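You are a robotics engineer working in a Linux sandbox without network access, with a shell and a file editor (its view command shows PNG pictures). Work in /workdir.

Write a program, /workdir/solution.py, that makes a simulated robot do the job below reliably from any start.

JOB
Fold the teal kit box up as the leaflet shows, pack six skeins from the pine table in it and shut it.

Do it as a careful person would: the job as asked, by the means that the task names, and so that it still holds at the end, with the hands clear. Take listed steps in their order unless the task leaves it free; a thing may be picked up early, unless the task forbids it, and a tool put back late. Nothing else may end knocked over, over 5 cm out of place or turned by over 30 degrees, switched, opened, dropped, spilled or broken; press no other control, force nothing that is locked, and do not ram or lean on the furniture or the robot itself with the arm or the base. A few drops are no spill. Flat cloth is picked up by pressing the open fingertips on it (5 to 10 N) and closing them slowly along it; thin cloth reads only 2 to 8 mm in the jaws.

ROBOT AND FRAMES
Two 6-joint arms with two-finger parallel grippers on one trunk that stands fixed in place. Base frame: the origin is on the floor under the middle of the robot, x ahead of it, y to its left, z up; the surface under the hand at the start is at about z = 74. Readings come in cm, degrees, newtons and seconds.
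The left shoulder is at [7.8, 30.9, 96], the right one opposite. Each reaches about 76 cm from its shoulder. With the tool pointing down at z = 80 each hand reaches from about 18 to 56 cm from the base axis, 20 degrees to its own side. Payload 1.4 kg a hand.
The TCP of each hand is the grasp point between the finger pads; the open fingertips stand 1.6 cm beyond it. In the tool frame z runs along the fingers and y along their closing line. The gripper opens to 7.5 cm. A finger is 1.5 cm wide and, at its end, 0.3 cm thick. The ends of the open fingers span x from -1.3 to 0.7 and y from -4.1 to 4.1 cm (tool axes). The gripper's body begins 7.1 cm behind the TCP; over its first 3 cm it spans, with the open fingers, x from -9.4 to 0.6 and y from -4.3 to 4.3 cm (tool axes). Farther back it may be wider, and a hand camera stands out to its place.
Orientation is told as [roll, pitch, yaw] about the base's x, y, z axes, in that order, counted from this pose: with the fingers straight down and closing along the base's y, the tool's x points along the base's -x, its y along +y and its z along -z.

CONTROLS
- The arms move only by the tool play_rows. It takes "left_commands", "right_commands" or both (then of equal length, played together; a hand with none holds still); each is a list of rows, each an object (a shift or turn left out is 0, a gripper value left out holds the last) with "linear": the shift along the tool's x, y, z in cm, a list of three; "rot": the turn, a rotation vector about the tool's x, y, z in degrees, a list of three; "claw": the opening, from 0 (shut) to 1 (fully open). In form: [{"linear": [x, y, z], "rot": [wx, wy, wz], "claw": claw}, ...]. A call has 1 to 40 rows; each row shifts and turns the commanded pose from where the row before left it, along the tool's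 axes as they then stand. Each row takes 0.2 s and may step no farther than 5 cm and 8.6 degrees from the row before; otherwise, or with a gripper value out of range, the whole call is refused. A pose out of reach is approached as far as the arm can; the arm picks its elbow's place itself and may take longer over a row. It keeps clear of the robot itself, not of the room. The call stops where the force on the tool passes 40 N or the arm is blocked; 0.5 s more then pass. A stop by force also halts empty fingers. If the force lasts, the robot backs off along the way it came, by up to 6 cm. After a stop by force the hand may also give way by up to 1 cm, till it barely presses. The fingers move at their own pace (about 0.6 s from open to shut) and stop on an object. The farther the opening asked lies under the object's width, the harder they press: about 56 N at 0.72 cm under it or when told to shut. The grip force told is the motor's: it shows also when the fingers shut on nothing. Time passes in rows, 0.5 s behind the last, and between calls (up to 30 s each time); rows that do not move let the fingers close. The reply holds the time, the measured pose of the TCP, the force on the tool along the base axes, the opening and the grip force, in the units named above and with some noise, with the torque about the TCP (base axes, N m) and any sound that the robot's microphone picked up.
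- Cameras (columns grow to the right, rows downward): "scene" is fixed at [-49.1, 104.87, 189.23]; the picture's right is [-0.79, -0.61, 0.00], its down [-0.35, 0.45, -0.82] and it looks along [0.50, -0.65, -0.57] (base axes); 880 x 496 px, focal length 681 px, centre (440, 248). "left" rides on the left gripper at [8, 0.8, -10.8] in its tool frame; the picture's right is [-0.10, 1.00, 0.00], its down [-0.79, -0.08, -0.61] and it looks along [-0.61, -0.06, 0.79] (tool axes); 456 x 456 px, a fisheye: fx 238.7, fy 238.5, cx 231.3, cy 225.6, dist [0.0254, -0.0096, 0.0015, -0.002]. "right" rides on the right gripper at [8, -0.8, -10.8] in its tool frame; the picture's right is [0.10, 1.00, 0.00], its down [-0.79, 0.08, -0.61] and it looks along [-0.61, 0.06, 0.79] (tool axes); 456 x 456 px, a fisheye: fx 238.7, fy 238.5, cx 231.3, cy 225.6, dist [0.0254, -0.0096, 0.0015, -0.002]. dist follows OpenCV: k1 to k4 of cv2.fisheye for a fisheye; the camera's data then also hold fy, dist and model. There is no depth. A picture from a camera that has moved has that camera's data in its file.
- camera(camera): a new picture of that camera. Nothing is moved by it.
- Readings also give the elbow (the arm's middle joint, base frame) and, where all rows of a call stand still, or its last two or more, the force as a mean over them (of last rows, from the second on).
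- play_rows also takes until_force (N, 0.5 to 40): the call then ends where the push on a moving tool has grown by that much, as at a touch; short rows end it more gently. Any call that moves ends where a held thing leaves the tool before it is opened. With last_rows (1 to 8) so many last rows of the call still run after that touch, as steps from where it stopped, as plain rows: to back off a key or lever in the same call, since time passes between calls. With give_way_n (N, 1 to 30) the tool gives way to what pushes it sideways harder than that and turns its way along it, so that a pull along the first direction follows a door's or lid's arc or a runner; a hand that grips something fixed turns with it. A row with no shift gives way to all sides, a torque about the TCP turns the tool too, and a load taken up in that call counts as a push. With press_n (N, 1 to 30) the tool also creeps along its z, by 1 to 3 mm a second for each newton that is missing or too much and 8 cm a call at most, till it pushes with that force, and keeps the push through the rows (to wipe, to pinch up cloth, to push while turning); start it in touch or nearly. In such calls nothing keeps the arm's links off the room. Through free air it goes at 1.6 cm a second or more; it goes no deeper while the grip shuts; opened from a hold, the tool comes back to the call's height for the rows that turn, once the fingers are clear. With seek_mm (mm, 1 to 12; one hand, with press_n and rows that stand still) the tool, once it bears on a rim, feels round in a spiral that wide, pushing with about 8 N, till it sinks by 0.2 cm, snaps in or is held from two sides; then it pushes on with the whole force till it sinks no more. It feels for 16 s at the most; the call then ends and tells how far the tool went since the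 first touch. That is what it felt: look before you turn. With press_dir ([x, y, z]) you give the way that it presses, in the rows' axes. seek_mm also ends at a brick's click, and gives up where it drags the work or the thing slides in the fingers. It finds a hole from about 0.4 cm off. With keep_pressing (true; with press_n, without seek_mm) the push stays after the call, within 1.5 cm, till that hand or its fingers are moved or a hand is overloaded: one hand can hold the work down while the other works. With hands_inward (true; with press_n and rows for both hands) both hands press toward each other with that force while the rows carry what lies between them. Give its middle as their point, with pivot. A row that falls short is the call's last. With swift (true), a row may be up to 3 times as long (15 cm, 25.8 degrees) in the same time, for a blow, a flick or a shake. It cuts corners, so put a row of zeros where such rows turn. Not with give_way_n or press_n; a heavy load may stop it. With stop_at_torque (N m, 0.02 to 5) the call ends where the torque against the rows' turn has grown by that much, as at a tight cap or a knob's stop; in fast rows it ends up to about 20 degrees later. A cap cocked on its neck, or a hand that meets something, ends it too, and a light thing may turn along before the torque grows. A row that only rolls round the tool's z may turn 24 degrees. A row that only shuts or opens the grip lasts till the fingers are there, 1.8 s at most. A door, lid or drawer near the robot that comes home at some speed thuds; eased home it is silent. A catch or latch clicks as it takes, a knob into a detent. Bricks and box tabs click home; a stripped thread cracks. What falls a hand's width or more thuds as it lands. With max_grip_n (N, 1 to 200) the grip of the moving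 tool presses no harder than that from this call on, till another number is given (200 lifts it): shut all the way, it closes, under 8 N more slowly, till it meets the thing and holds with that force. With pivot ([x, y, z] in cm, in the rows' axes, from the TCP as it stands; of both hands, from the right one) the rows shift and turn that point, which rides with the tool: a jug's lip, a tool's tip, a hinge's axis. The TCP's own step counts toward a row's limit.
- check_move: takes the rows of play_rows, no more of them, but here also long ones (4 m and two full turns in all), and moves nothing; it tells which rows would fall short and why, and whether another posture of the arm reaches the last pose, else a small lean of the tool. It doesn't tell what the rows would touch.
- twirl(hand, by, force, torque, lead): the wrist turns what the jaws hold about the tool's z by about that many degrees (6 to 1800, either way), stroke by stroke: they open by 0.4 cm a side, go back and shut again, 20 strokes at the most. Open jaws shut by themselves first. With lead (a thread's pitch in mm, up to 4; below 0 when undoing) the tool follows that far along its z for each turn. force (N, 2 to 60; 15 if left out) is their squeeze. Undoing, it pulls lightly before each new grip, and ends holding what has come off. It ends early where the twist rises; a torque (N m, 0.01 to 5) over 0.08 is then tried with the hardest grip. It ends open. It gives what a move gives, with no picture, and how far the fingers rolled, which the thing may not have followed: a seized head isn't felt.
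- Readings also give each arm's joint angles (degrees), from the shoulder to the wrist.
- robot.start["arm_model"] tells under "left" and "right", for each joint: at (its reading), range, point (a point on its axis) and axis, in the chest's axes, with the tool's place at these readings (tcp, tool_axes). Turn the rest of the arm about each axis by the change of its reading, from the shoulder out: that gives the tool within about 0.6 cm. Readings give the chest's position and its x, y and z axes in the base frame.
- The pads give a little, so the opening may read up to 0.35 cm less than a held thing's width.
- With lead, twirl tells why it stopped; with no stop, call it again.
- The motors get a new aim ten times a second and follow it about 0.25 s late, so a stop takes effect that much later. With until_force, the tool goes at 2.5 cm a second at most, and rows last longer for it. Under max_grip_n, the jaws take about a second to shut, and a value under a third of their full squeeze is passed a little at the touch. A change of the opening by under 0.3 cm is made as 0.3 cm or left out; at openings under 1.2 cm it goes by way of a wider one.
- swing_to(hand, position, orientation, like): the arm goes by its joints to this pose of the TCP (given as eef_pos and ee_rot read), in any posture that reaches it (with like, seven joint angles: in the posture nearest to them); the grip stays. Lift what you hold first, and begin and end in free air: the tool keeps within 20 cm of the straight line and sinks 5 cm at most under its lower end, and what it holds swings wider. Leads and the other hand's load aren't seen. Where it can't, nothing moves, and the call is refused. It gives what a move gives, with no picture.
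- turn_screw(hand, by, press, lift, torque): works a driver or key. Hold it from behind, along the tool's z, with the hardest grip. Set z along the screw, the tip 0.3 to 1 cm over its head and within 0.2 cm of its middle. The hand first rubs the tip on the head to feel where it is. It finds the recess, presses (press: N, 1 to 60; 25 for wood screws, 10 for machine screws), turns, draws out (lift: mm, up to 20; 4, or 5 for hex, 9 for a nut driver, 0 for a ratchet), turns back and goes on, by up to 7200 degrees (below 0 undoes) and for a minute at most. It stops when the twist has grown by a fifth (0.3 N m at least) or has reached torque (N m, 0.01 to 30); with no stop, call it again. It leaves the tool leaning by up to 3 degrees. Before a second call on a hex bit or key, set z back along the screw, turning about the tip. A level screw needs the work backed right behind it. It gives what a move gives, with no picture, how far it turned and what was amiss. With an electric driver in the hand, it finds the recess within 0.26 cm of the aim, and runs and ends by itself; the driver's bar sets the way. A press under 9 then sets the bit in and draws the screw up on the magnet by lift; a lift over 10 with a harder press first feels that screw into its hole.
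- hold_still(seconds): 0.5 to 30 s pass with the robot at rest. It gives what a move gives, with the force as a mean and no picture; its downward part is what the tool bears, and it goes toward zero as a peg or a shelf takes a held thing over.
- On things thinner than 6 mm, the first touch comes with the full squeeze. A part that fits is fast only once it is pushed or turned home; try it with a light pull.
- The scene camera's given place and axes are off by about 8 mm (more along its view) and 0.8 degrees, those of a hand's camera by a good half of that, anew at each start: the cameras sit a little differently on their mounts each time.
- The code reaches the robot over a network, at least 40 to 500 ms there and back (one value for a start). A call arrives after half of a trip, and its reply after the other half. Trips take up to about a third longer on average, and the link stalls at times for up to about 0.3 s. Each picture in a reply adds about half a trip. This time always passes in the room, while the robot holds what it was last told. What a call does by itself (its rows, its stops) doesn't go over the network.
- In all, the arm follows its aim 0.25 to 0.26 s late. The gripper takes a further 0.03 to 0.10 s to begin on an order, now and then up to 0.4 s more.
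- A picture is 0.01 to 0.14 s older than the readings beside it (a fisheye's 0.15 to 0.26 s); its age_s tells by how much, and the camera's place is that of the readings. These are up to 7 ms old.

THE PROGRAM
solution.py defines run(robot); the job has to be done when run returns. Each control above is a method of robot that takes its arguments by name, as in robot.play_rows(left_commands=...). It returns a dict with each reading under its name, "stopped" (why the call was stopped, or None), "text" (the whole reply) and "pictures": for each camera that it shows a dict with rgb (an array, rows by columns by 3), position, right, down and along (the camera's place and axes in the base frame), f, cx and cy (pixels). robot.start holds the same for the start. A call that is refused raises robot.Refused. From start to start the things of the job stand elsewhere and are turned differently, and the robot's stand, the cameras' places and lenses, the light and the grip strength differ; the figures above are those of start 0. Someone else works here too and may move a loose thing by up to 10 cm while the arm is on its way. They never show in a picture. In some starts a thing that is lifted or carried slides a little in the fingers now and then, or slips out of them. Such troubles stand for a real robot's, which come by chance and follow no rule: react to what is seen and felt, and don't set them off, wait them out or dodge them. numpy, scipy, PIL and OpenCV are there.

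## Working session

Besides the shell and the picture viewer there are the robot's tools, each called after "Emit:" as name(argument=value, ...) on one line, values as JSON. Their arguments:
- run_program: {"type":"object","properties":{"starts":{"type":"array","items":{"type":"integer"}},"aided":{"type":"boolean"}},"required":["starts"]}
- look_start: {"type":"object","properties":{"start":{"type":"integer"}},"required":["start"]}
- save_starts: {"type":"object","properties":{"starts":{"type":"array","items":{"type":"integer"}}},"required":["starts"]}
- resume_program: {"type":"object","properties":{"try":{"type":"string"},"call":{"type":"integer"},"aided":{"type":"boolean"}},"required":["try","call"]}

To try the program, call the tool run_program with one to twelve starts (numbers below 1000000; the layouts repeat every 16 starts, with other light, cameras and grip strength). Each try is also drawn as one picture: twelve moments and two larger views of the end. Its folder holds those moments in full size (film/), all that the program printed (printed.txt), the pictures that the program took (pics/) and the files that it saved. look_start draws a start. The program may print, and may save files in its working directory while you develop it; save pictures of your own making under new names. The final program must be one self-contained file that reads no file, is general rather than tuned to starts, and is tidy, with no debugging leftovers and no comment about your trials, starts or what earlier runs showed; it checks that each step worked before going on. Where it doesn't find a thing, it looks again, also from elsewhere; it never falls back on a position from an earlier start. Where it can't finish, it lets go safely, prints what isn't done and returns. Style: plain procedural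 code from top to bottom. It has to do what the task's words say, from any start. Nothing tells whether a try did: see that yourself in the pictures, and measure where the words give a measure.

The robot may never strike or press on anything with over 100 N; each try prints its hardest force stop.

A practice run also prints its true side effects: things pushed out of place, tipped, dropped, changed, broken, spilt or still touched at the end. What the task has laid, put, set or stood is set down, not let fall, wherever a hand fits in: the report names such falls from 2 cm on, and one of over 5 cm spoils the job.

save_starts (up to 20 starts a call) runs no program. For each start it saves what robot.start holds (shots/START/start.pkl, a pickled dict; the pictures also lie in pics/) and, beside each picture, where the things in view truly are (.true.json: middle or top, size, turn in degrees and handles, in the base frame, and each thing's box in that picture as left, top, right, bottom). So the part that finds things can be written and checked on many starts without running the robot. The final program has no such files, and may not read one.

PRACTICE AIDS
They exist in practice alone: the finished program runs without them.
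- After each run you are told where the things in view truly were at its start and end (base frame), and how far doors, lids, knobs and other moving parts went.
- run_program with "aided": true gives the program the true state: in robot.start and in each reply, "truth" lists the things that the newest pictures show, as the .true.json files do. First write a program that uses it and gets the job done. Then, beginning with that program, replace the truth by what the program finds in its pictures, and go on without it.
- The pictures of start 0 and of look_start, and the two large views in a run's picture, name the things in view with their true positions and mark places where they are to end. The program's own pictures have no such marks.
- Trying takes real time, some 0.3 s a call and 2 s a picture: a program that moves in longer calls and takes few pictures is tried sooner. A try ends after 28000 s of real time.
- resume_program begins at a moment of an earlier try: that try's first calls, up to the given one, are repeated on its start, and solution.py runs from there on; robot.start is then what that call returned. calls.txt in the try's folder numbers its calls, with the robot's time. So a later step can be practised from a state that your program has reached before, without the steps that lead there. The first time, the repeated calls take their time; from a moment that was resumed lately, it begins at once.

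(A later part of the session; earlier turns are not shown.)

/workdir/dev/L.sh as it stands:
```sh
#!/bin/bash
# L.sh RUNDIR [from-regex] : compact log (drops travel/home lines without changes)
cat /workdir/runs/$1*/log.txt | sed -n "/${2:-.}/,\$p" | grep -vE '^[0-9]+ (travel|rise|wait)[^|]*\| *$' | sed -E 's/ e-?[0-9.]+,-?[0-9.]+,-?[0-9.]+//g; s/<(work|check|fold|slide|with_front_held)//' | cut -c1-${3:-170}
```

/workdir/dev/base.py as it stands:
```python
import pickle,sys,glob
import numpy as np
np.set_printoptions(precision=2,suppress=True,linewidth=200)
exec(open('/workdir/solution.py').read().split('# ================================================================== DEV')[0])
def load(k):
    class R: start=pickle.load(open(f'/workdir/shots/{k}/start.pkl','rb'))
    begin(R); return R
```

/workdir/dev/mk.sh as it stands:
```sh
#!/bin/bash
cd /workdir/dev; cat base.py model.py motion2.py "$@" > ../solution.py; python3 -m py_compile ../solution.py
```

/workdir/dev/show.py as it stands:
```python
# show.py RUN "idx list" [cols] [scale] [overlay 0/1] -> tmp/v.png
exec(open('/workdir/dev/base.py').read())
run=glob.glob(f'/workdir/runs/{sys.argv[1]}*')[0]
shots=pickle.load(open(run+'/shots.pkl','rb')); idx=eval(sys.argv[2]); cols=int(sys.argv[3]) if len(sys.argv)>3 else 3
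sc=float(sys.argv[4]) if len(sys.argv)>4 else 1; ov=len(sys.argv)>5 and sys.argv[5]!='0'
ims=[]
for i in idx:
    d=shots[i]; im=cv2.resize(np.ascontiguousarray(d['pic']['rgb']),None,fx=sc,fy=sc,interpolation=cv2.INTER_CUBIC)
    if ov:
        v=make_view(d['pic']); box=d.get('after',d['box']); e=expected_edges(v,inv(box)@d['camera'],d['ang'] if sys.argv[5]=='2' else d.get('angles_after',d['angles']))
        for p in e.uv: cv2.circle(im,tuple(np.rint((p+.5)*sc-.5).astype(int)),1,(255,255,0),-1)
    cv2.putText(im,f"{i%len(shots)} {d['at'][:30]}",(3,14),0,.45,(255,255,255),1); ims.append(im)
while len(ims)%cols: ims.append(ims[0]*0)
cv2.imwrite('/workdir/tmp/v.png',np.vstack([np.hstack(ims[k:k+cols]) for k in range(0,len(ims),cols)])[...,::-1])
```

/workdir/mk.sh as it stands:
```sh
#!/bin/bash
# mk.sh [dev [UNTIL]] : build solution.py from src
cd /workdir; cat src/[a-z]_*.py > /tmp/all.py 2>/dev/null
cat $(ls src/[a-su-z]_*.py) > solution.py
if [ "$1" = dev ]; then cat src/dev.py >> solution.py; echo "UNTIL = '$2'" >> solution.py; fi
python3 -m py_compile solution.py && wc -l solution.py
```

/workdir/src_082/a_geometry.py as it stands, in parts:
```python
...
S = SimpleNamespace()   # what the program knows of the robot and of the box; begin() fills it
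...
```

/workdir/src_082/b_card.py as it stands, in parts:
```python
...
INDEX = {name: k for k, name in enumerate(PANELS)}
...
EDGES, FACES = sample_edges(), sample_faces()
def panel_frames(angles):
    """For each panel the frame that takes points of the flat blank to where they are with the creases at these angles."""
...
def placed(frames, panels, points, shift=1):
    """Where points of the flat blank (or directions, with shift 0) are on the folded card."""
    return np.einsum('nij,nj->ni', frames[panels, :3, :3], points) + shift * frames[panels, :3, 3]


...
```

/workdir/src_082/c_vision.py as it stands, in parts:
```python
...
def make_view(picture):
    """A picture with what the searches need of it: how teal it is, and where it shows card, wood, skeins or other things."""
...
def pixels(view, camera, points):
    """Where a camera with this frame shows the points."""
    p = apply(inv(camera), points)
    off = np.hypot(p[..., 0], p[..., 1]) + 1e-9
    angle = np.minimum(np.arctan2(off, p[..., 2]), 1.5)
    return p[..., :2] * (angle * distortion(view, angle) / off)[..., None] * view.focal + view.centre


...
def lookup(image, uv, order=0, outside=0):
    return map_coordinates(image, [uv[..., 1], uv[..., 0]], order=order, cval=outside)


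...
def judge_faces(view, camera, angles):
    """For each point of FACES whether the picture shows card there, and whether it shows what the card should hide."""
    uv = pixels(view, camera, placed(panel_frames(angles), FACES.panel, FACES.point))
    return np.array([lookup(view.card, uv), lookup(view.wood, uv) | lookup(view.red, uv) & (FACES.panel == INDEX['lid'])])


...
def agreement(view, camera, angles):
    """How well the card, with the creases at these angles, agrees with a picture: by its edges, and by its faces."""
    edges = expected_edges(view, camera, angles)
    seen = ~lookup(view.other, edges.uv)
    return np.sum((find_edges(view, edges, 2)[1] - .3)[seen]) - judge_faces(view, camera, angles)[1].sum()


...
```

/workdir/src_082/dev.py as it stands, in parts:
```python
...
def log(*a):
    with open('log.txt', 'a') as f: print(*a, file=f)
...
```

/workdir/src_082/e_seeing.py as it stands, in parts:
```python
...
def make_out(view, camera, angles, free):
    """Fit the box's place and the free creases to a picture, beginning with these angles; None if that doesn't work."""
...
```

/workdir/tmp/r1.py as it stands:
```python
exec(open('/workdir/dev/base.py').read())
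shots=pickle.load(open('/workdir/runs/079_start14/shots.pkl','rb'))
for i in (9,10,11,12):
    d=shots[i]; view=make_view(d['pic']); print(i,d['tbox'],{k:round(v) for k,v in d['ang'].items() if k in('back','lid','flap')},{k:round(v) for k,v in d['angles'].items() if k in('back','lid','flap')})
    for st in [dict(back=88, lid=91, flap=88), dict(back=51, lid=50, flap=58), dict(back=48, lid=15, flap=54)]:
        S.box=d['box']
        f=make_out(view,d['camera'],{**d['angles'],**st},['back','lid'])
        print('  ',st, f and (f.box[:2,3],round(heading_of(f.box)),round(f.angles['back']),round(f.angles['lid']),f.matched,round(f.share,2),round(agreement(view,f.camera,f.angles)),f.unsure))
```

View /workdir/runs/082_start22/film.png

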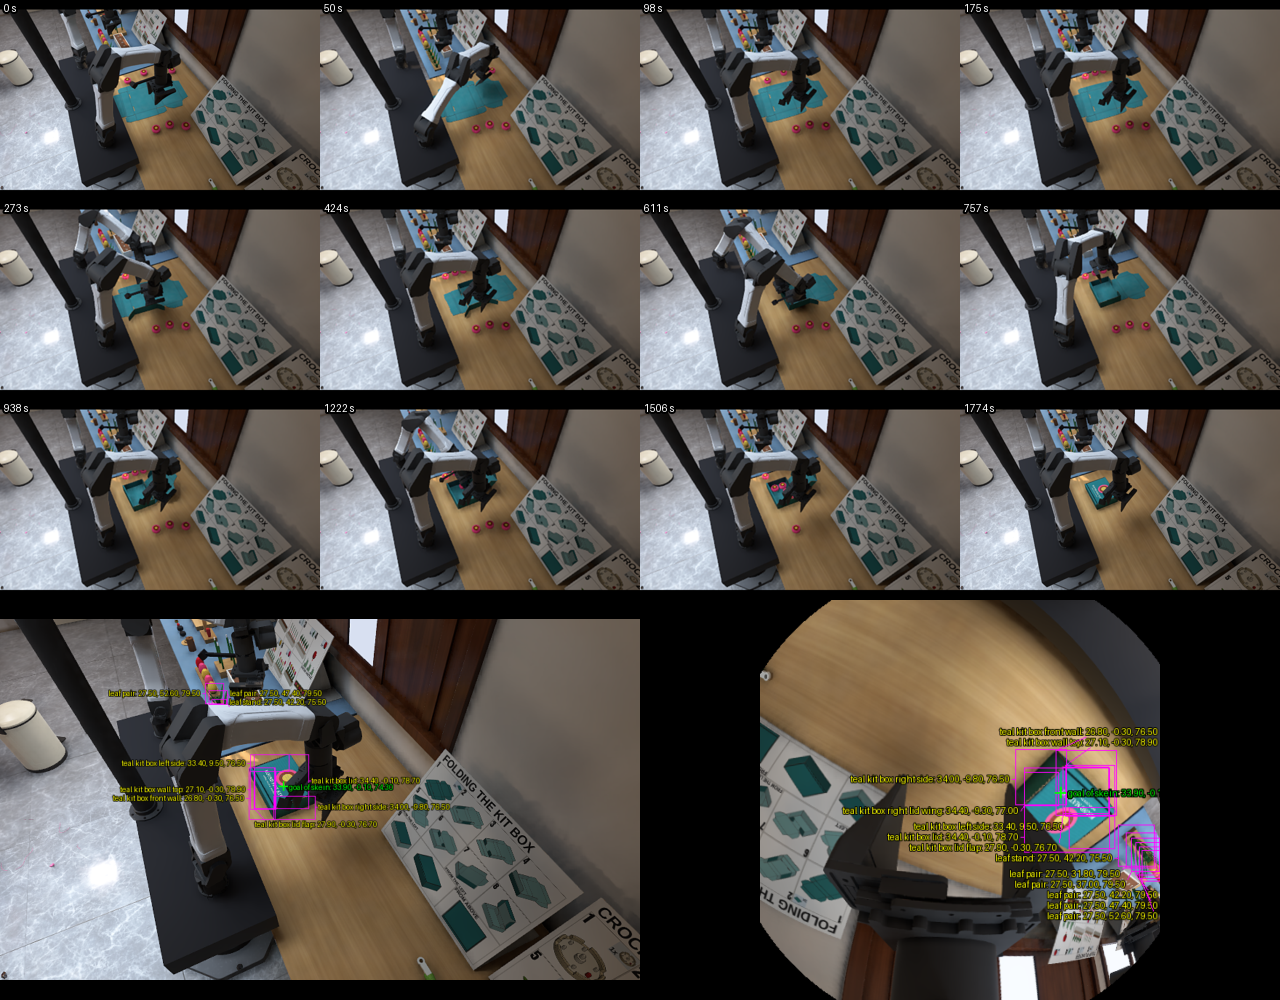

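```bash
cd /workdir; for d in runs/082*; do sed -n '/MARK pack/,$p' $d/log.txt | grep "LOOK.*back=" | cut -c1-170; done; python3 - <<'EOF'
import pickle,glob,numpy as np
from PIL import Image
ims=[pickle.load(open(d+'/shots.pkl','rb'))[-1]['pic']['rgb'][60:330,110:380] for d in sorted(glob.glob('/workdir/runs/082*'))]
Image.fromarray(np.vstack([np.hstack(ims[:6]),np.hstack(ims[6:])])).save('/workdir/tmp/v.png')
EOF
```

```text
   LOOK#102 L inspect:772<check True 34.0,0.5,-0.7 true 34.2,0.4,74.1,0.0,0.0 back=83.7(87.4) lid=96.0(94.7) fit 219/0.87/0.04/0.14
   LOOK#100 L inspect:772<check True 33.9,1.0,-0.7 true 34.0,0.9,74.1,-1.0,0.0 back=83.6(87.4) lid=96.2(93.8) fit 219/0.87/0.04/0.14
   LOOK#118 L inspect:772<check True 34.1,1.0,-0.3 true 34.2,1.2,74.1,0.0,0.0 back=82.9(87.5) lid=96.9(95.4) fit 215/0.87/0.03/0.15
   LOOK#101 L inspect:772<check True 34.1,0.9,0.4 true 34.2,0.8,74.1,1.0,0.0 back=83.3(87.3) lid=96.7(94.8) fit 217/0.87/0.03/0.14
   LOOK#144 L inspect:772<check True 33.6,0.0,1.2 true 33.7,-0.1,74.1,2.0,0.0 back=83.8(87.4) lid=95.4(93.6) fit 199/0.87/0.03/0.15
   LOOK#98 L inspect:772<check True 33.8,0.7,-1.0 true 34.0,0.7,74.1,-1.0,0.0 back=83.0(87.3) lid=97.1(94.8) fit 218/0.87/0.04/0.14
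   LOOK#100 L inspect:772<check True 33.8,0.1,-0.9 true 33.9,0.2,74.1,-1.0,0.0 back=84.1(87.7) lid=95.9(94.3) fit 222/0.87/0.03/0.14
   LOOK#109 L inspect:772<check True 33.9,0.2,1.1 true 34.1,0.2,74.1,1.0,0.0 back=83.1(87.5) lid=95.9(95.4) fit 209/0.85/0.03/0.14
   LOOK#105 L inspect:772<check True 34.1,1.3,-0.4 true 34.3,1.4,74.1,-1.0,0.0 back=83.4(86.9) lid=96.1(94.7) fit 215/0.86/0.03/0.14
   LOOK#106 L inspect:772<check True 33.9,5.4,-1.2 true 34.2,5.4,74.1,-1.0,0.0 back=83.6(87.4) lid=95.6(94.7) fit 214/0.86/0.04/0.14
   LOOK#99 L inspect:772<check True 34.0,1.2,1.1 true 34.1,1.4,74.1,1.0,0.0 back=84.0(87.4) lid=95.0(94.7) fit 227/0.89/0.03/0.15
   LOOK#100 L inspect:772<check True 33.8,1.4,-1.1 true 34.0,1.3,74.1,-1.0,0.0 back=83.6(87.2) lid=95.7(95.0) fit 180/0.81/0.03/0.14
```

View /workdir/tmp/v.png

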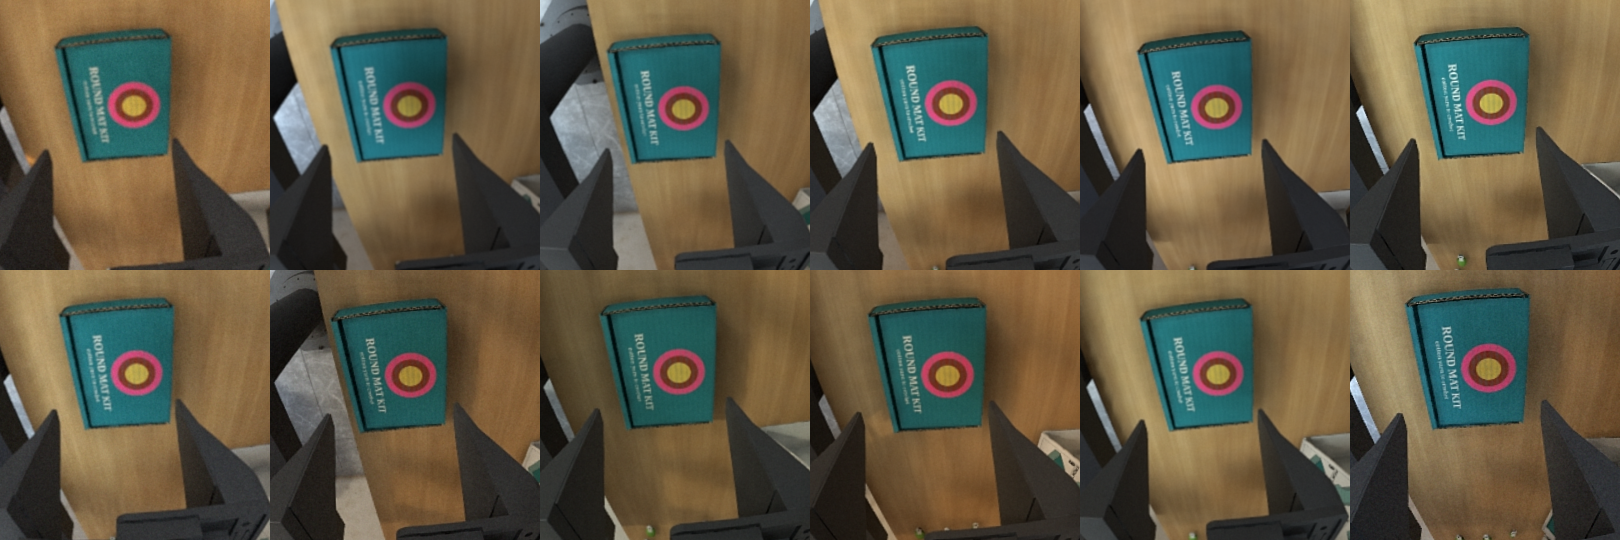

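```bash
cd /workdir; python3 - <<'EOF'
p='src/c_vision.py'; t=open(p).read()
t=t.replace('''    """For each point of FACES whether the picture shows card there, and whether it shows what the card should hide."""
    uv = pixels(view, camera, placed(panel_frames(angles), FACES.panel, FACES.point))
    return np.array([lookup(view.card, uv), lookup(view.wood, uv) | lookup(view.red, uv) & (FACES.panel == INDEX['lid'])])
''','''    """For each point of FACES how much speaks for card there, and how much against: wood, or a skein that the lid should hide."""
    uv = pixels(view, camera, placed(panel_frames(angles), FACES.panel, FACES.point))
    plain_lid = (FACES.panel == INDEX['lid']) & (np.abs(FACES.point[:, 1]) > 4.2)       # its middle bears a red print
    return np.array([lookup(view.card, uv), lookup(view.wood, uv) + 2 * (lookup(view.red, uv) & plain_lid)])
''')
open(p,'w').write(t)
EOF
./mk.sh dev; python3 tmp/r1.py | cut -c1-110 | grep 88; cat > dev/marks.sh <<'EOF'
#!/bin/bash
for d in /workdir/runs/$1*; do echo -n "$(basename $d) "; grep MARK $d/log.txt | awk '{printf "%s:%d ", substr($2,1,1) substr($2,length($2)-4), $4-p; p=$4}'; echo; done
EOF
chmod +x dev/marks.sh; dev/marks.sh 082; for s in 26 30; do grep -B7 -A3 BACKOFF runs/082_start$s/log.txt | sed -E 's/ e-?[0-9.]+,-?[0-9.]+,-?[0-9.]+//g' | cut -c1-150; done; grep -h TEXT runs/082*/log.txt | sed -E 's/[0-9]+/N/g' | sort | uniq -c | sort -rn | cut -c1-220
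```

```text
1863 solution.py
   {'back': 88, 'lid': 91, 'flap': 88} None
10 [32.3, 1.7, 74.1, 14.0, 0] {'back': 45, 'lid': 14, 'flap': 53} {'back': 91, 'flap': 88, 'lid': 74}
   {'back': 88, 'lid': 91, 'flap': 88} None
11 [32.3, 1.7, 74.1, 14.0, 0] {'back': 45, 'lid': 14, 'flap': 53} {'back': 91, 'flap': 88, 'lid': 74}
   {'back': 88, 'lid': 91, 'flap': 88} None
12 [32.3, 1.7, 74.1, 14.0, 0] {'back': 45, 'lid': 14, 'flap': 53} {'back': 91, 'flap': 88, 'lid': 74}
   {'back': 88, 'lid': 91, 'flap': 88} None
082_start18 gready:101 fsides:84 f_ears:42 sfront:16 lfront:45 f_ears:56 s_back:16 f_wing:67 f_wing:54 f_flap:37 ppack:210 sshut:39 
082_start19 gready:103 fsides:84 f_ears:42 sfront:16 lfront:47 f_ears:56 s_back:16 f_wing:67 f_wing:54 f_flap:24 ppack:212 sshut:39 
082_start20 gready:129 fsides:108 f_ears:42 sfront:16 lfront:45 f_ears:56 s_back:16 f_wing:67 f_wing:54 f_flap:24 ppack:250 sshut:39 
082_start21 gready:130 fsides:89 f_ears:42 sfront:16 lfront:45 f_ears:56 s_back:16 f_wing:67 f_wing:54 f_flap:24 ppack:215 sshut:39 
082_start22 gready:138 fsides:84 f_ears:63 sfront:16 lfront:45 f_ears:56 s_back:16 f_wing:67 f_wing:54 f_flap:24 ppack:351 sshut:39 
082_start23 gready:75 fsides:86 f_ears:42 sfront:16 lfront:45 f_ears:56 s_back:16 f_wing:67 f_wing:54 f_flap:24 ppack:211 sshut:39 
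082_start24 gready:108 fsides:87 f_ears:44 sfront:16 lfront:45 f_ears:65 s_back:16 f_wing:74 f_wing:54 f_flap:24 ppack:218 sshut:39 
082_start25 gready:130 fsides:88 f_ears:42 sfront:16 lfront:45 f_ears:55 s_back:16 f_wing:67 f_wing:54 f_flap:24 ppack:222 sshut:39 
082_start26 gready:109 fsides:87 f_ears:42 sfront:18 lfront:45 f_ears:55 s_back:16 f_wing:74 f_wing:54 f_flap:31 ppack:254 sshut:46 
082_start27 gready:108 fsides:81 f_ears:42 sfront:16 lfront:45 f_ears:60 s_back:16 f_wing:69 f_wing:56 f_flap:24 ppack:231 sshut:39 
082_start29 gready:90 fsides:87 f_ears:42 sfront:16 lfront:45 f_ears:55 s_back:16 f_wing:67 f_wing:54 f_flap:24 ppack:214 sshut:39 
082_start30 gready:104 fsides:88 f_ears:42 sfront:16 lfront:45 f_ears:56 s_back:16 f_wing:67 f_wing:54 f_flap:24 ppack:212 sshut:39 
   SKEINS 29.7,-29.1 30.4,-22.4 36.5,27.1 44.7,26.3
634 travel:578<take_skein:906 L 10.17,25.26,8.34 F0,0,-1 o7.3 | 
   GRASP 44.8,26.4,74.0 7.5,20.0,0.0
636 travel:578<grasp_skein:893 L 10.37,25.40,8.30 F-0,0,1 o7.3 | 
637 grasp_skein:894<take_skein L 10.26,25.55,4.21 F-0,-0,1 o7.3 | 
638 grasp_skein:896<take_skein L 10.24,25.51,1.15 F-1,-0,2 o7.3 | 
639 grip:597<grasp_skein:897 L 10.19,25.52,1.03 F-1,-0,2 o0.0 | 
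   BACKOFF Mishap('no skein in the jaws')
640 rise:612<back_off:826 L 10.19,25.52,1.03 F-1,-0,2 o1.2 | 
641 rise:612<back_off:826 R -2.57,27.96,19.04 F-0,0,0 o7.3 | 
642 rise:612<back_off:831 R -2.60,27.92,23.91 F0,-0,2 o7.3 | 
81 travel:578<home:620 L -1.32,28.43,19.01 F0,-0,0 o7.5 | 
83 travel:578<take_skein:906 R 6.53,22.06,8.34 F0,0,-0 o7.5 | 
   GRASP 47.3,-21.7,74.0 7.5,20.0,0.0
85 travel:578<grasp_skein:893 R 6.59,22.03,8.28 F-0,0,1 o7.5 | 
86 grasp_skein:894<take_skein R 6.69,22.01,4.24 F-0,0,-0 o7.5 | 
87 grasp_skein:896<take_skein R 6.61,22.06,1.27 F-0,0,-0 o7.5 | 
88 grip:597<grasp_skein:897 R 6.60,22.07,1.11 F-0,0,1 o0.0 | 
   BACKOFF Mishap('no skein in the jaws')
89 rise:612<back_off:826 L -1.28,28.43,19.02 F-0,-0,0 o7.5 | 
90 rise:612<back_off:826 R 6.59,22.07,1.10 F-0,0,1 o1.2 | 
91 rise:612<back_off:831 L -1.33,28.51,24.02 F0,-0,2 o7.5 | 
     12    TEXT ['heard: click, click']
```

```bash
cd /workdir; sed -n '/MARK fold_flap/,/MARK pack/p' runs/082_start22/log.txt | grep -E "INSIDE|GRASP|SKEINS|LOOK.*False" | cut -c1-260 | sed -E 's/,0\.0( |$)/ /g'; echo; dev/L.sh 082_start22/ "MARK fold_sides" 150 | sed '/MARK fold_front_ears/q' | grep -E "LOOK.*fe|twist_ear" | head -24
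```

```text
   INSIDE true
   SKEINS 29.6,20.1 31.5,-27.9 37.1,20.4 39.3,-28.6 43.1,20.1 47.1,-33.2
   GRASP 43.3,20.0,74.0 7.5,20.0 
   INSIDE 2.9,5.7,0.1 true 2.7,5.8,0.2 
   SKEINS 30.3,19.9 31.4,-27.9 37.1,20.4 39.3,-28.5 46.3,-33.2
   GRASP 47.1,-33.5,74.0 7.5,20.0 
   INSIDE 2.7,-5.5,0.4 2.6,5.8,0.4 true 2.7,5.8,0.2 2.7,-5.6,0.2 
   SKEINS 30.3,19.9 31.4,-27.9 37.1,20.5 39.3,-28.7
   GRASP 39.5,-28.7,74.0 7.5,20.0 
   INSIDE 2.7,-6.4,0.5 3.0,-0.2,0.4 2.6,5.8,0.5 true 2.7,5.8,0.2 2.7,-6.5,0.2 3.0,-0.3,0.2 
   SKEINS 30.3,19.8 31.4,-27.8 37.1,20.5
   GRASP 37.3,20.3,74.0 7.5,20.0 
   INSIDE -2.5,6.0,-0.1 3.0,5.7,-0.1 3.3,-0.4,-0.3 2.9,-6.8,-0.4 true -2.8,5.9,0.2 2.7,5.8,0.2 2.8,-6.5,0.2 3.0,-0.2,0.2 
   SKEINS 30.3,19.8 31.5,-27.9
   GRASP 31.6,-27.9,74.0 7.5,11.5 
   INSIDE -2.1,-5.9,0.4 -2.8,6.0,0.2 2.8,-6.4,0.5 3.0,-0.2,0.4 2.6,5.8,0.3 true -2.8,6.0,0.2 2.6,5.9,0.2 2.8,-6.3,0.2 3.0,-0.2,0.2 -2.1,-6.0,0.2 
   SKEINS 30.2,20.0
   GRASP 29.9,19.9,74.0 7.5,7.2 
   INSIDE -2.5,6.1 -1.6,0.1,-0.0 -2.1,-6.0,-0.1 2.9,5.8 3.2,-0.2,-0.0 2.8,-6.5,-0.0 true -1.8,0.0,0.2 -2.8,5.9,0.2 2.6,5.8,0.2 2.8,-6.4,0.2 3.1,-0.3,0.2 -2.1,-6.1,0.2 
cat: '/workdir/runs/082_start22/*/log.txt': No such file or directory
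```

```bash
cd /workdir; sed -n '/MARK fold_flap/,/MARK pack/p' runs/082_start20/log.txt | grep -E "INSIDE|GRASP|LOOK.*False" | cut -c1-260 | sed -E 's/,0\.0( |$)/ /g'; echo; dev/L.sh 082_start20/ "MARK get_ready" 150 | sed '/MARK fold_sides/q' | grep -E "LOOK.*s[LR]=|bend_side:|lift" | cut -c1-130 | head -50
```

```text
   INSIDE true
   GRASP 42.9,19.6,74.0 7.5,20.0 
   INSIDE 2.6,5.8,-0.0 true 2.4,5.9,0.2 
   GRASP 56.2,-32.2,74.0 7.5,20.0 
   INSIDE 3.1,-5.4,-0.0 2.7,6.1,-0.0 true 2.4,5.9,0.2 2.8,-5.4,0.2 
   GRASP 36.6,19.4,74.0 7.5,20.0 
   INSIDE 2.6,6.6,-0.2 2.2,0.3,-0.3 2.7,-5.9,-0.3 true 2.1,0.3,0.2 2.5,6.6,0.2 2.7,-5.7,0.2 
   GRASP 29.8,19.3,74.0 7.5,6.9 
   INSIDE -2.4,5.7,-0.0 2.6,6.6,-0.0 2.2,0.3,-0.1 2.7,-5.8,-0.2 true -2.5,5.6,0.2 2.1,0.3,0.2 2.5,6.6,0.2 2.7,-5.7,0.2 
   GRASP 47.3,-34.2,74.0 7.5,20.0 
   INSIDE -2.3,-5.7,0.2 -2.3,5.6,0.1 3.1,-5.7,0.2 2.4,0.4,0.1 2.7,6.6,0.2 true -2.5,5.6,0.2 2.1,0.3,0.2 2.5,6.5,0.2 2.7,-5.8,0.2 -2.8,-5.7,0.2 
   GRASP 39.4,-27.5,74.0 7.5,20.0 
   INSIDE -2.4,-6.4 -3.0,-0.3,-0.0 -2.4,5.6 3.1,-5.7,-0.0 2.3,0.4 2.6,6.6,-0.0 true -2.5,5.6,0.2 2.1,0.3,0.2 2.5,6.5,0.2 2.7,-5.8,0.2 -2.8,-6.4,0.2 -3.2,-0.3,0.2 
cat: '/workdir/runs/082_start20/*/log.txt': No such file or directory
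```

```bash
cd /workdir; sed -n '/MARK fold_flap/,/MARK pack/p' runs/082_start22/log.txt | grep -E "^[0-9]+ " | awk '{print $2}' | sed -E 's/.*<//; s/:.*//' | sort | uniq -c | sort -rn | head -8;  dev/L.sh 082_start22 "MARK fold_sides" 150 | sed '/MARK fold_front_ears/q' | grep -E "LOOK.*fe|twist_ear" | head -24; dev/L.sh 082_start20 "MARK get_ready" 150 | sed '/MARK fold_sides/q' | grep -E "LOOK.*s[LR]=|bend_side:|lift" | cut -c1-130 | head -44
```

```text
     55 home
     46 find_skeins
     30 pack
     24 take_skein
     15 packed_skeins
     14 grasp_skein
     12 release_skein
     10 lay_in
231 twist_ear:1117<bend_front_ear L -9.33,7.91,2.47 F1,-0,-2 o0.6 | feL=32 sL=92
232 grip:597<twist_ear:1118 L -9.13,7.68,2.52 F0,0,-1 o0.2 | feL=39 sL=92
233 twist_ear:1119<bend_front_ear L -4.09,8.15,2.44 F0,-0,0 o0.2 | box 40.2,-4.1,74.2,0.0,0.0 feL=151
234 wait:605<twist_ear:1120 L -4.07,8.18,2.44 F0,-0,0 o0.2 R 4.01,4.09,-0.21 F1,-0,-13 o0.0 | box 40.2,-4.1,74.1,0.0,0.0 
235 twist_ear:1121<bend_front_ear L -6.70,6.65,2.45 F0,-0,0 o0.2 | feL=89 sL=91
   LOOK#38 L inspect:772ed True 40.1,-4.0,-0.5 true 40.2,-4.1,74.2,0.0,0.0 feL=-2.7(89.0) fit 197/0.81/0.00/0.13
252 twist_ear:1117<bend_front_ear L -9.15,7.50,2.41 F-0,1,0 o0.7 | feL=43 sL=90
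253 grip:597<twist_ear:1118 L -9.21,7.58,2.41 F0,0,1 o0.2 | feL=40
254 twist_ear:1119<bend_front_ear L -3.73,8.03,2.33 F0,1,1 o0.2 | feL=151 sL=88
256 twist_ear:1121<bend_front_ear L -6.70,6.36,2.34 F0,0,1 o0.2 | feL=89 sL=89
   LOOK#40 L inspect:772ed True 40.1,-3.9,-0.3 true 40.2,-4.0,74.2,0.0,0.0 feL=91.8(88.6) fit 196/0.82/0.00/0.14
273 twist_ear:1117<bend_front_ear R -9.70,8.01,2.28 F1,0,-1 o1.5 | feR=26 sR=89
274 grip:597<twist_ear:1118 R -9.34,7.40,2.27 F1,1,0 o0.2 | box 40.2,-4.2,74.1,0.0,0.0 feR=40 sR=90
275 twist_ear:1119<bend_front_ear R -3.31,8.04,2.24 F-1,1,2 o0.2 | feR=151 sR=89
277 twist_ear:1121<bend_front_ear R -6.54,6.11,2.24 F-0,1,2 o0.2 | feR=90 sR=90
   LOOK#42 R inspect:772ed True 40.1,-4.1,-0.0 true 40.2,-4.2,74.2,0.0,0.0 feR=92.8(89.3) fit 191/0.79/0.00/0.14
141 lift:1061<pry L -0.18,3.77,-0.49 F2,-5,-22 o0.0 R -0.06,14.26,-0.12 F-0,-10,-1 o7.5 | 
142 lift:1061<pry L -0.18,3.85,-0.48 F2,-4,-23 o0.0 R 1.56,7.73,4.78 F-0,-1,1 o7.5 | sR=11
143 lift:1061<pry L -0.23,4.05,-0.52 F2,-0,-22 o0.0 R 0.14,11.09,4.74 F0,0,0 o7.5 | 
147 lift:1061<pry L -0.21,3.80,-0.48 F2,-5,-22 o0.0 R -0.10,14.08,-0.13 F0,-10,-1 o7.5 | 
148 lift:1061<pry L -0.21,3.86,-0.50 F2,-4,-23 o0.0 R 0.05,10.72,3.63 F1,-4,4 o7.5 | sR=78
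150 lift:1061<pry L -0.22,4.06,-0.53 F2,-0,-23 o0.0 R -0.27,14.04,1.17 F0,-0,1 o7.5 | sR=43
151 bend_side:1084 R -0.05,15.55,1.28 F0,0,1 o7.5 | 
152 bend_side:1088 R -0.02,15.64,0.48 F-0,-0,-0 o7.5 | 
153 bend_side:1089 R 0.37,11.29,3.03 F-0,-1,3 o7.5 | sR=68
154 bend_side:1094 R 0.38,7.28,2.31 F-1,-8,-9 o7.5 | sR=139 beR=-8 feR=-8
155 bend_side:1098 R 0.38,7.09,1.89 F-1,-10,-15 o7.4 | sR=146 beR=-23 feR=-23
156 bend_side:1098 R 0.39,6.92,1.61 F-1,-10,-16 o7.4 | sR=152 beR=-45 feR=-45
157 bend_side:1098 R 0.40,6.72,1.22 F-1,-8,-15 o7.4 | sR=160 beR=-74 feR=-74
158 wait:605<bend_side:1099 L -0.24,4.09,-0.55 F2,-0,-23 o0.0 R 0.41,6.69,1.22 F-1,-8,-14 o7.4 | beR=-76 feR=-76
159 bend_side:1100 R -0.03,13.12,8.99 F0,0,1 o7.5 | sR=95 beR=-43
   LOOK#29 R inspect:772ed True 41.4,-5.2,-27.7 true 41.4,-5.2,74.2,-28.0,0.0 sR=81.8(95.1) feR=-37.2(-43.1) beR=5.1(-43.1) fit 17
175 bend_side:1093 R -0.21,12.79,3.29 F0,0,0 o7.5 | 
176 bend_side:1094 R 0.48,5.93,2.43 F-0,-2,-4 o7.4 | sR=150 beR=-48 feR=-48
177 bend_side:1098 R 0.53,5.67,1.71 F-0,-4,-9 o7.4 | sR=159 beR=-72 feR=-72
178 bend_side:1098 R 0.52,5.64,1.65 F-0,-4,-10 o7.4 | sR=160 beR=-74 feR=-75
179 bend_side:1098 R 0.53,5.64,1.63 F-0,-5,-11 o7.4 | 
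180 bend_side:1098 R 0.53,5.64,1.62 F-0,-6,-13 o7.4 | 
181 bend_side:1098 R 0.53,5.64,1.57 F0,-6,-13 o7.4 | feR=-76
182 bend_side:1098 R 0.54,5.65,1.56 F0,-7,-15 o7.4 | 
183 bend_side:1098 R 0.53,5.63,1.54 F0,-7,-15 o7.4 | sR=160 feR=-77
184 wait:605<bend_side:1099 L -0.29,4.03,-0.53 F2,-0,-22 o0.0 R 0.54,5.62,1.54 F0,-7,-15 o7.4 | box 41.5,-5.2,74.1,-28.0,0.0 
185 bend_side:1100 R -0.04,13.05,9.13 F0,0,0 o7.5 | sR=96 beR=-43
   LOOK#31 R inspect:772ed True 41.4,-5.2,-27.6 true 41.5,-5.2,74.2,-28.0,0.0 sR=95.0(96.0) feR=-41.9(-44.3) beR=-42.5(-43.1) fit 
215 lift:1061<pry L -0.01,14.08,-0.06 F-0,-10,-1 o7.5 R -0.60,4.05,-0.14 F0,-5,-20 o0.0 | 
216 lift:1061<pry L -0.03,12.76,3.45 F-0,-7,1 o7.5 R -0.57,4.15,-0.18 F0,-4,-21 o0.0 | sL=47
218 lift:1061<pry L 0.10,13.50,1.43 F-0,0,-1 o7.5 R -0.58,4.23,-0.24 F0,-0,-21 o0.0 | sL=16
219 bend_side:1084 L 0.00,15.45,1.15 F0,0,0 o7.5 | sL=18
220 bend_side:1088 L 0.17,15.40,0.76 F-0,1,1 o7.5 | 
221 bend_side:1089 L -0.03,11.90,2.58 F-1,-3,1 o7.5 | sL=50
222 bend_side:1094 L -0.12,7.57,2.11 F1,-7,-8 o7.5 | sL=137 beL=-4 feL=-4
223 bend_side:1098 L -0.18,7.43,1.78 F2,-10,-14 o7.5 | sL=142 beL=-14 feL=-14
224 bend_side:1098 L -0.18,7.32,1.68 F2,-10,-15 o7.5 | sL=144 beL=-22 feL=-22
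225 bend_side:1098 L -0.22,7.25,1.53 F2,-11,-16 o7.5 | sL=147 beL=-28 feL=-28
226 bend_side:1098 L -0.21,7.22,1.47 F2,-11,-17 o7.5 | sL=148 beL=-31 feL=-31
227 bend_side:1098 L -0.22,7.16,1.40 F2,-11,-18 o7.5 | sL=150 beL=-39 feL=-39
228 bend_side:1098 L -0.23,7.00,1.15 F2,-10,-17 o7.5 | sL=156 beL=-62 feL=-62
229 wait:605<bend_side:1099 L -0.21,6.95,1.02 F2,-10,-17 o7.5 R -0.57,4.27,-0.25 F0,-1,-22 o0.0 | sL=160 feL=-75 beL=-75
230 bend_side:1100 L -0.18,13.03,8.91 F-0,1,2 o7.5 | sL=95 feL=-42
   LOOK#36 L inspect:772ed True 40.4,-4.5,-0.1 true 40.2,-4.4,74.2,-1.0,0.0 sL=93.3(94.9) feL=-41.9(-41.7) beL=-40.5(-41.7) fit 18
```

```bash
cd /workdir; cat > tmp/r2.py <<'EOF'
exec(open('/workdir/dev/base.py').read())
def redo(run,i,free,states):
    d=pickle.load(open(f'/workdir/runs/{run}/shots.pkl','rb'))[i]; view=make_view(d['pic']); print(run,i,[round(d['ang'].get(n,0)) for n in free],[round(d['angles'].get(n,0)) for n in free])
    for st in states:
        S.box=d['box']
        f=make_out(view,d['camera'],{**d['angles'],**st},sorted(free,key=INDEX.get))
        print('  ',st, f and ([round(f.angles[n]) for n in free],f.matched,round(f.share,2),round(f.astray,3),round(agreement(view,f.camera,f.angles)),np.array(list(f.unsure.values()))))
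e=('front ear',1); redo('082_start22',38,[e],[{e:89},{}])
e=('side',-1); redo('082_start20',29,[e,('front ear',-1),('back ear',-1)],[{e:91},{},{e:94,('front ear',-1):-42,('back ear',-1):-42}])
EOF
python3 tmp/r2.py; python3 dev/show.py 082_start22 "[38,40]" 2 1.6 1
```

```text
082_start22 38 [89] [-43]
   {('front ear', 1): 89} ([93], np.int64(199), np.float64(0.83), np.float64(0.0), 127, array([1.91]))
   {} ([-3], np.int64(197), np.float64(0.81), np.float64(0.0), 127, array([1.31]))
082_start20 29 [95, -43, -43] [0, 0, 0]
   {('side', -1): 91} ([82, -37, 5], np.int64(173), np.float64(0.79), np.float64(0.0), 119, array([1.12, 1.3 , 0.94]))
   {} ([79, -35, 1], np.int64(178), np.float64(0.85), np.float64(0.0), 119, array([0.47, 1.23, 1.05]))
   {('side', -1): 94, ('front ear', -1): -42, ('back ear', -1): -42} ([94, -41, -43], np.int64(201), np.float64(0.95), np.float64(0.0), 136, array([0.59, 1.25, 0.87]))
```

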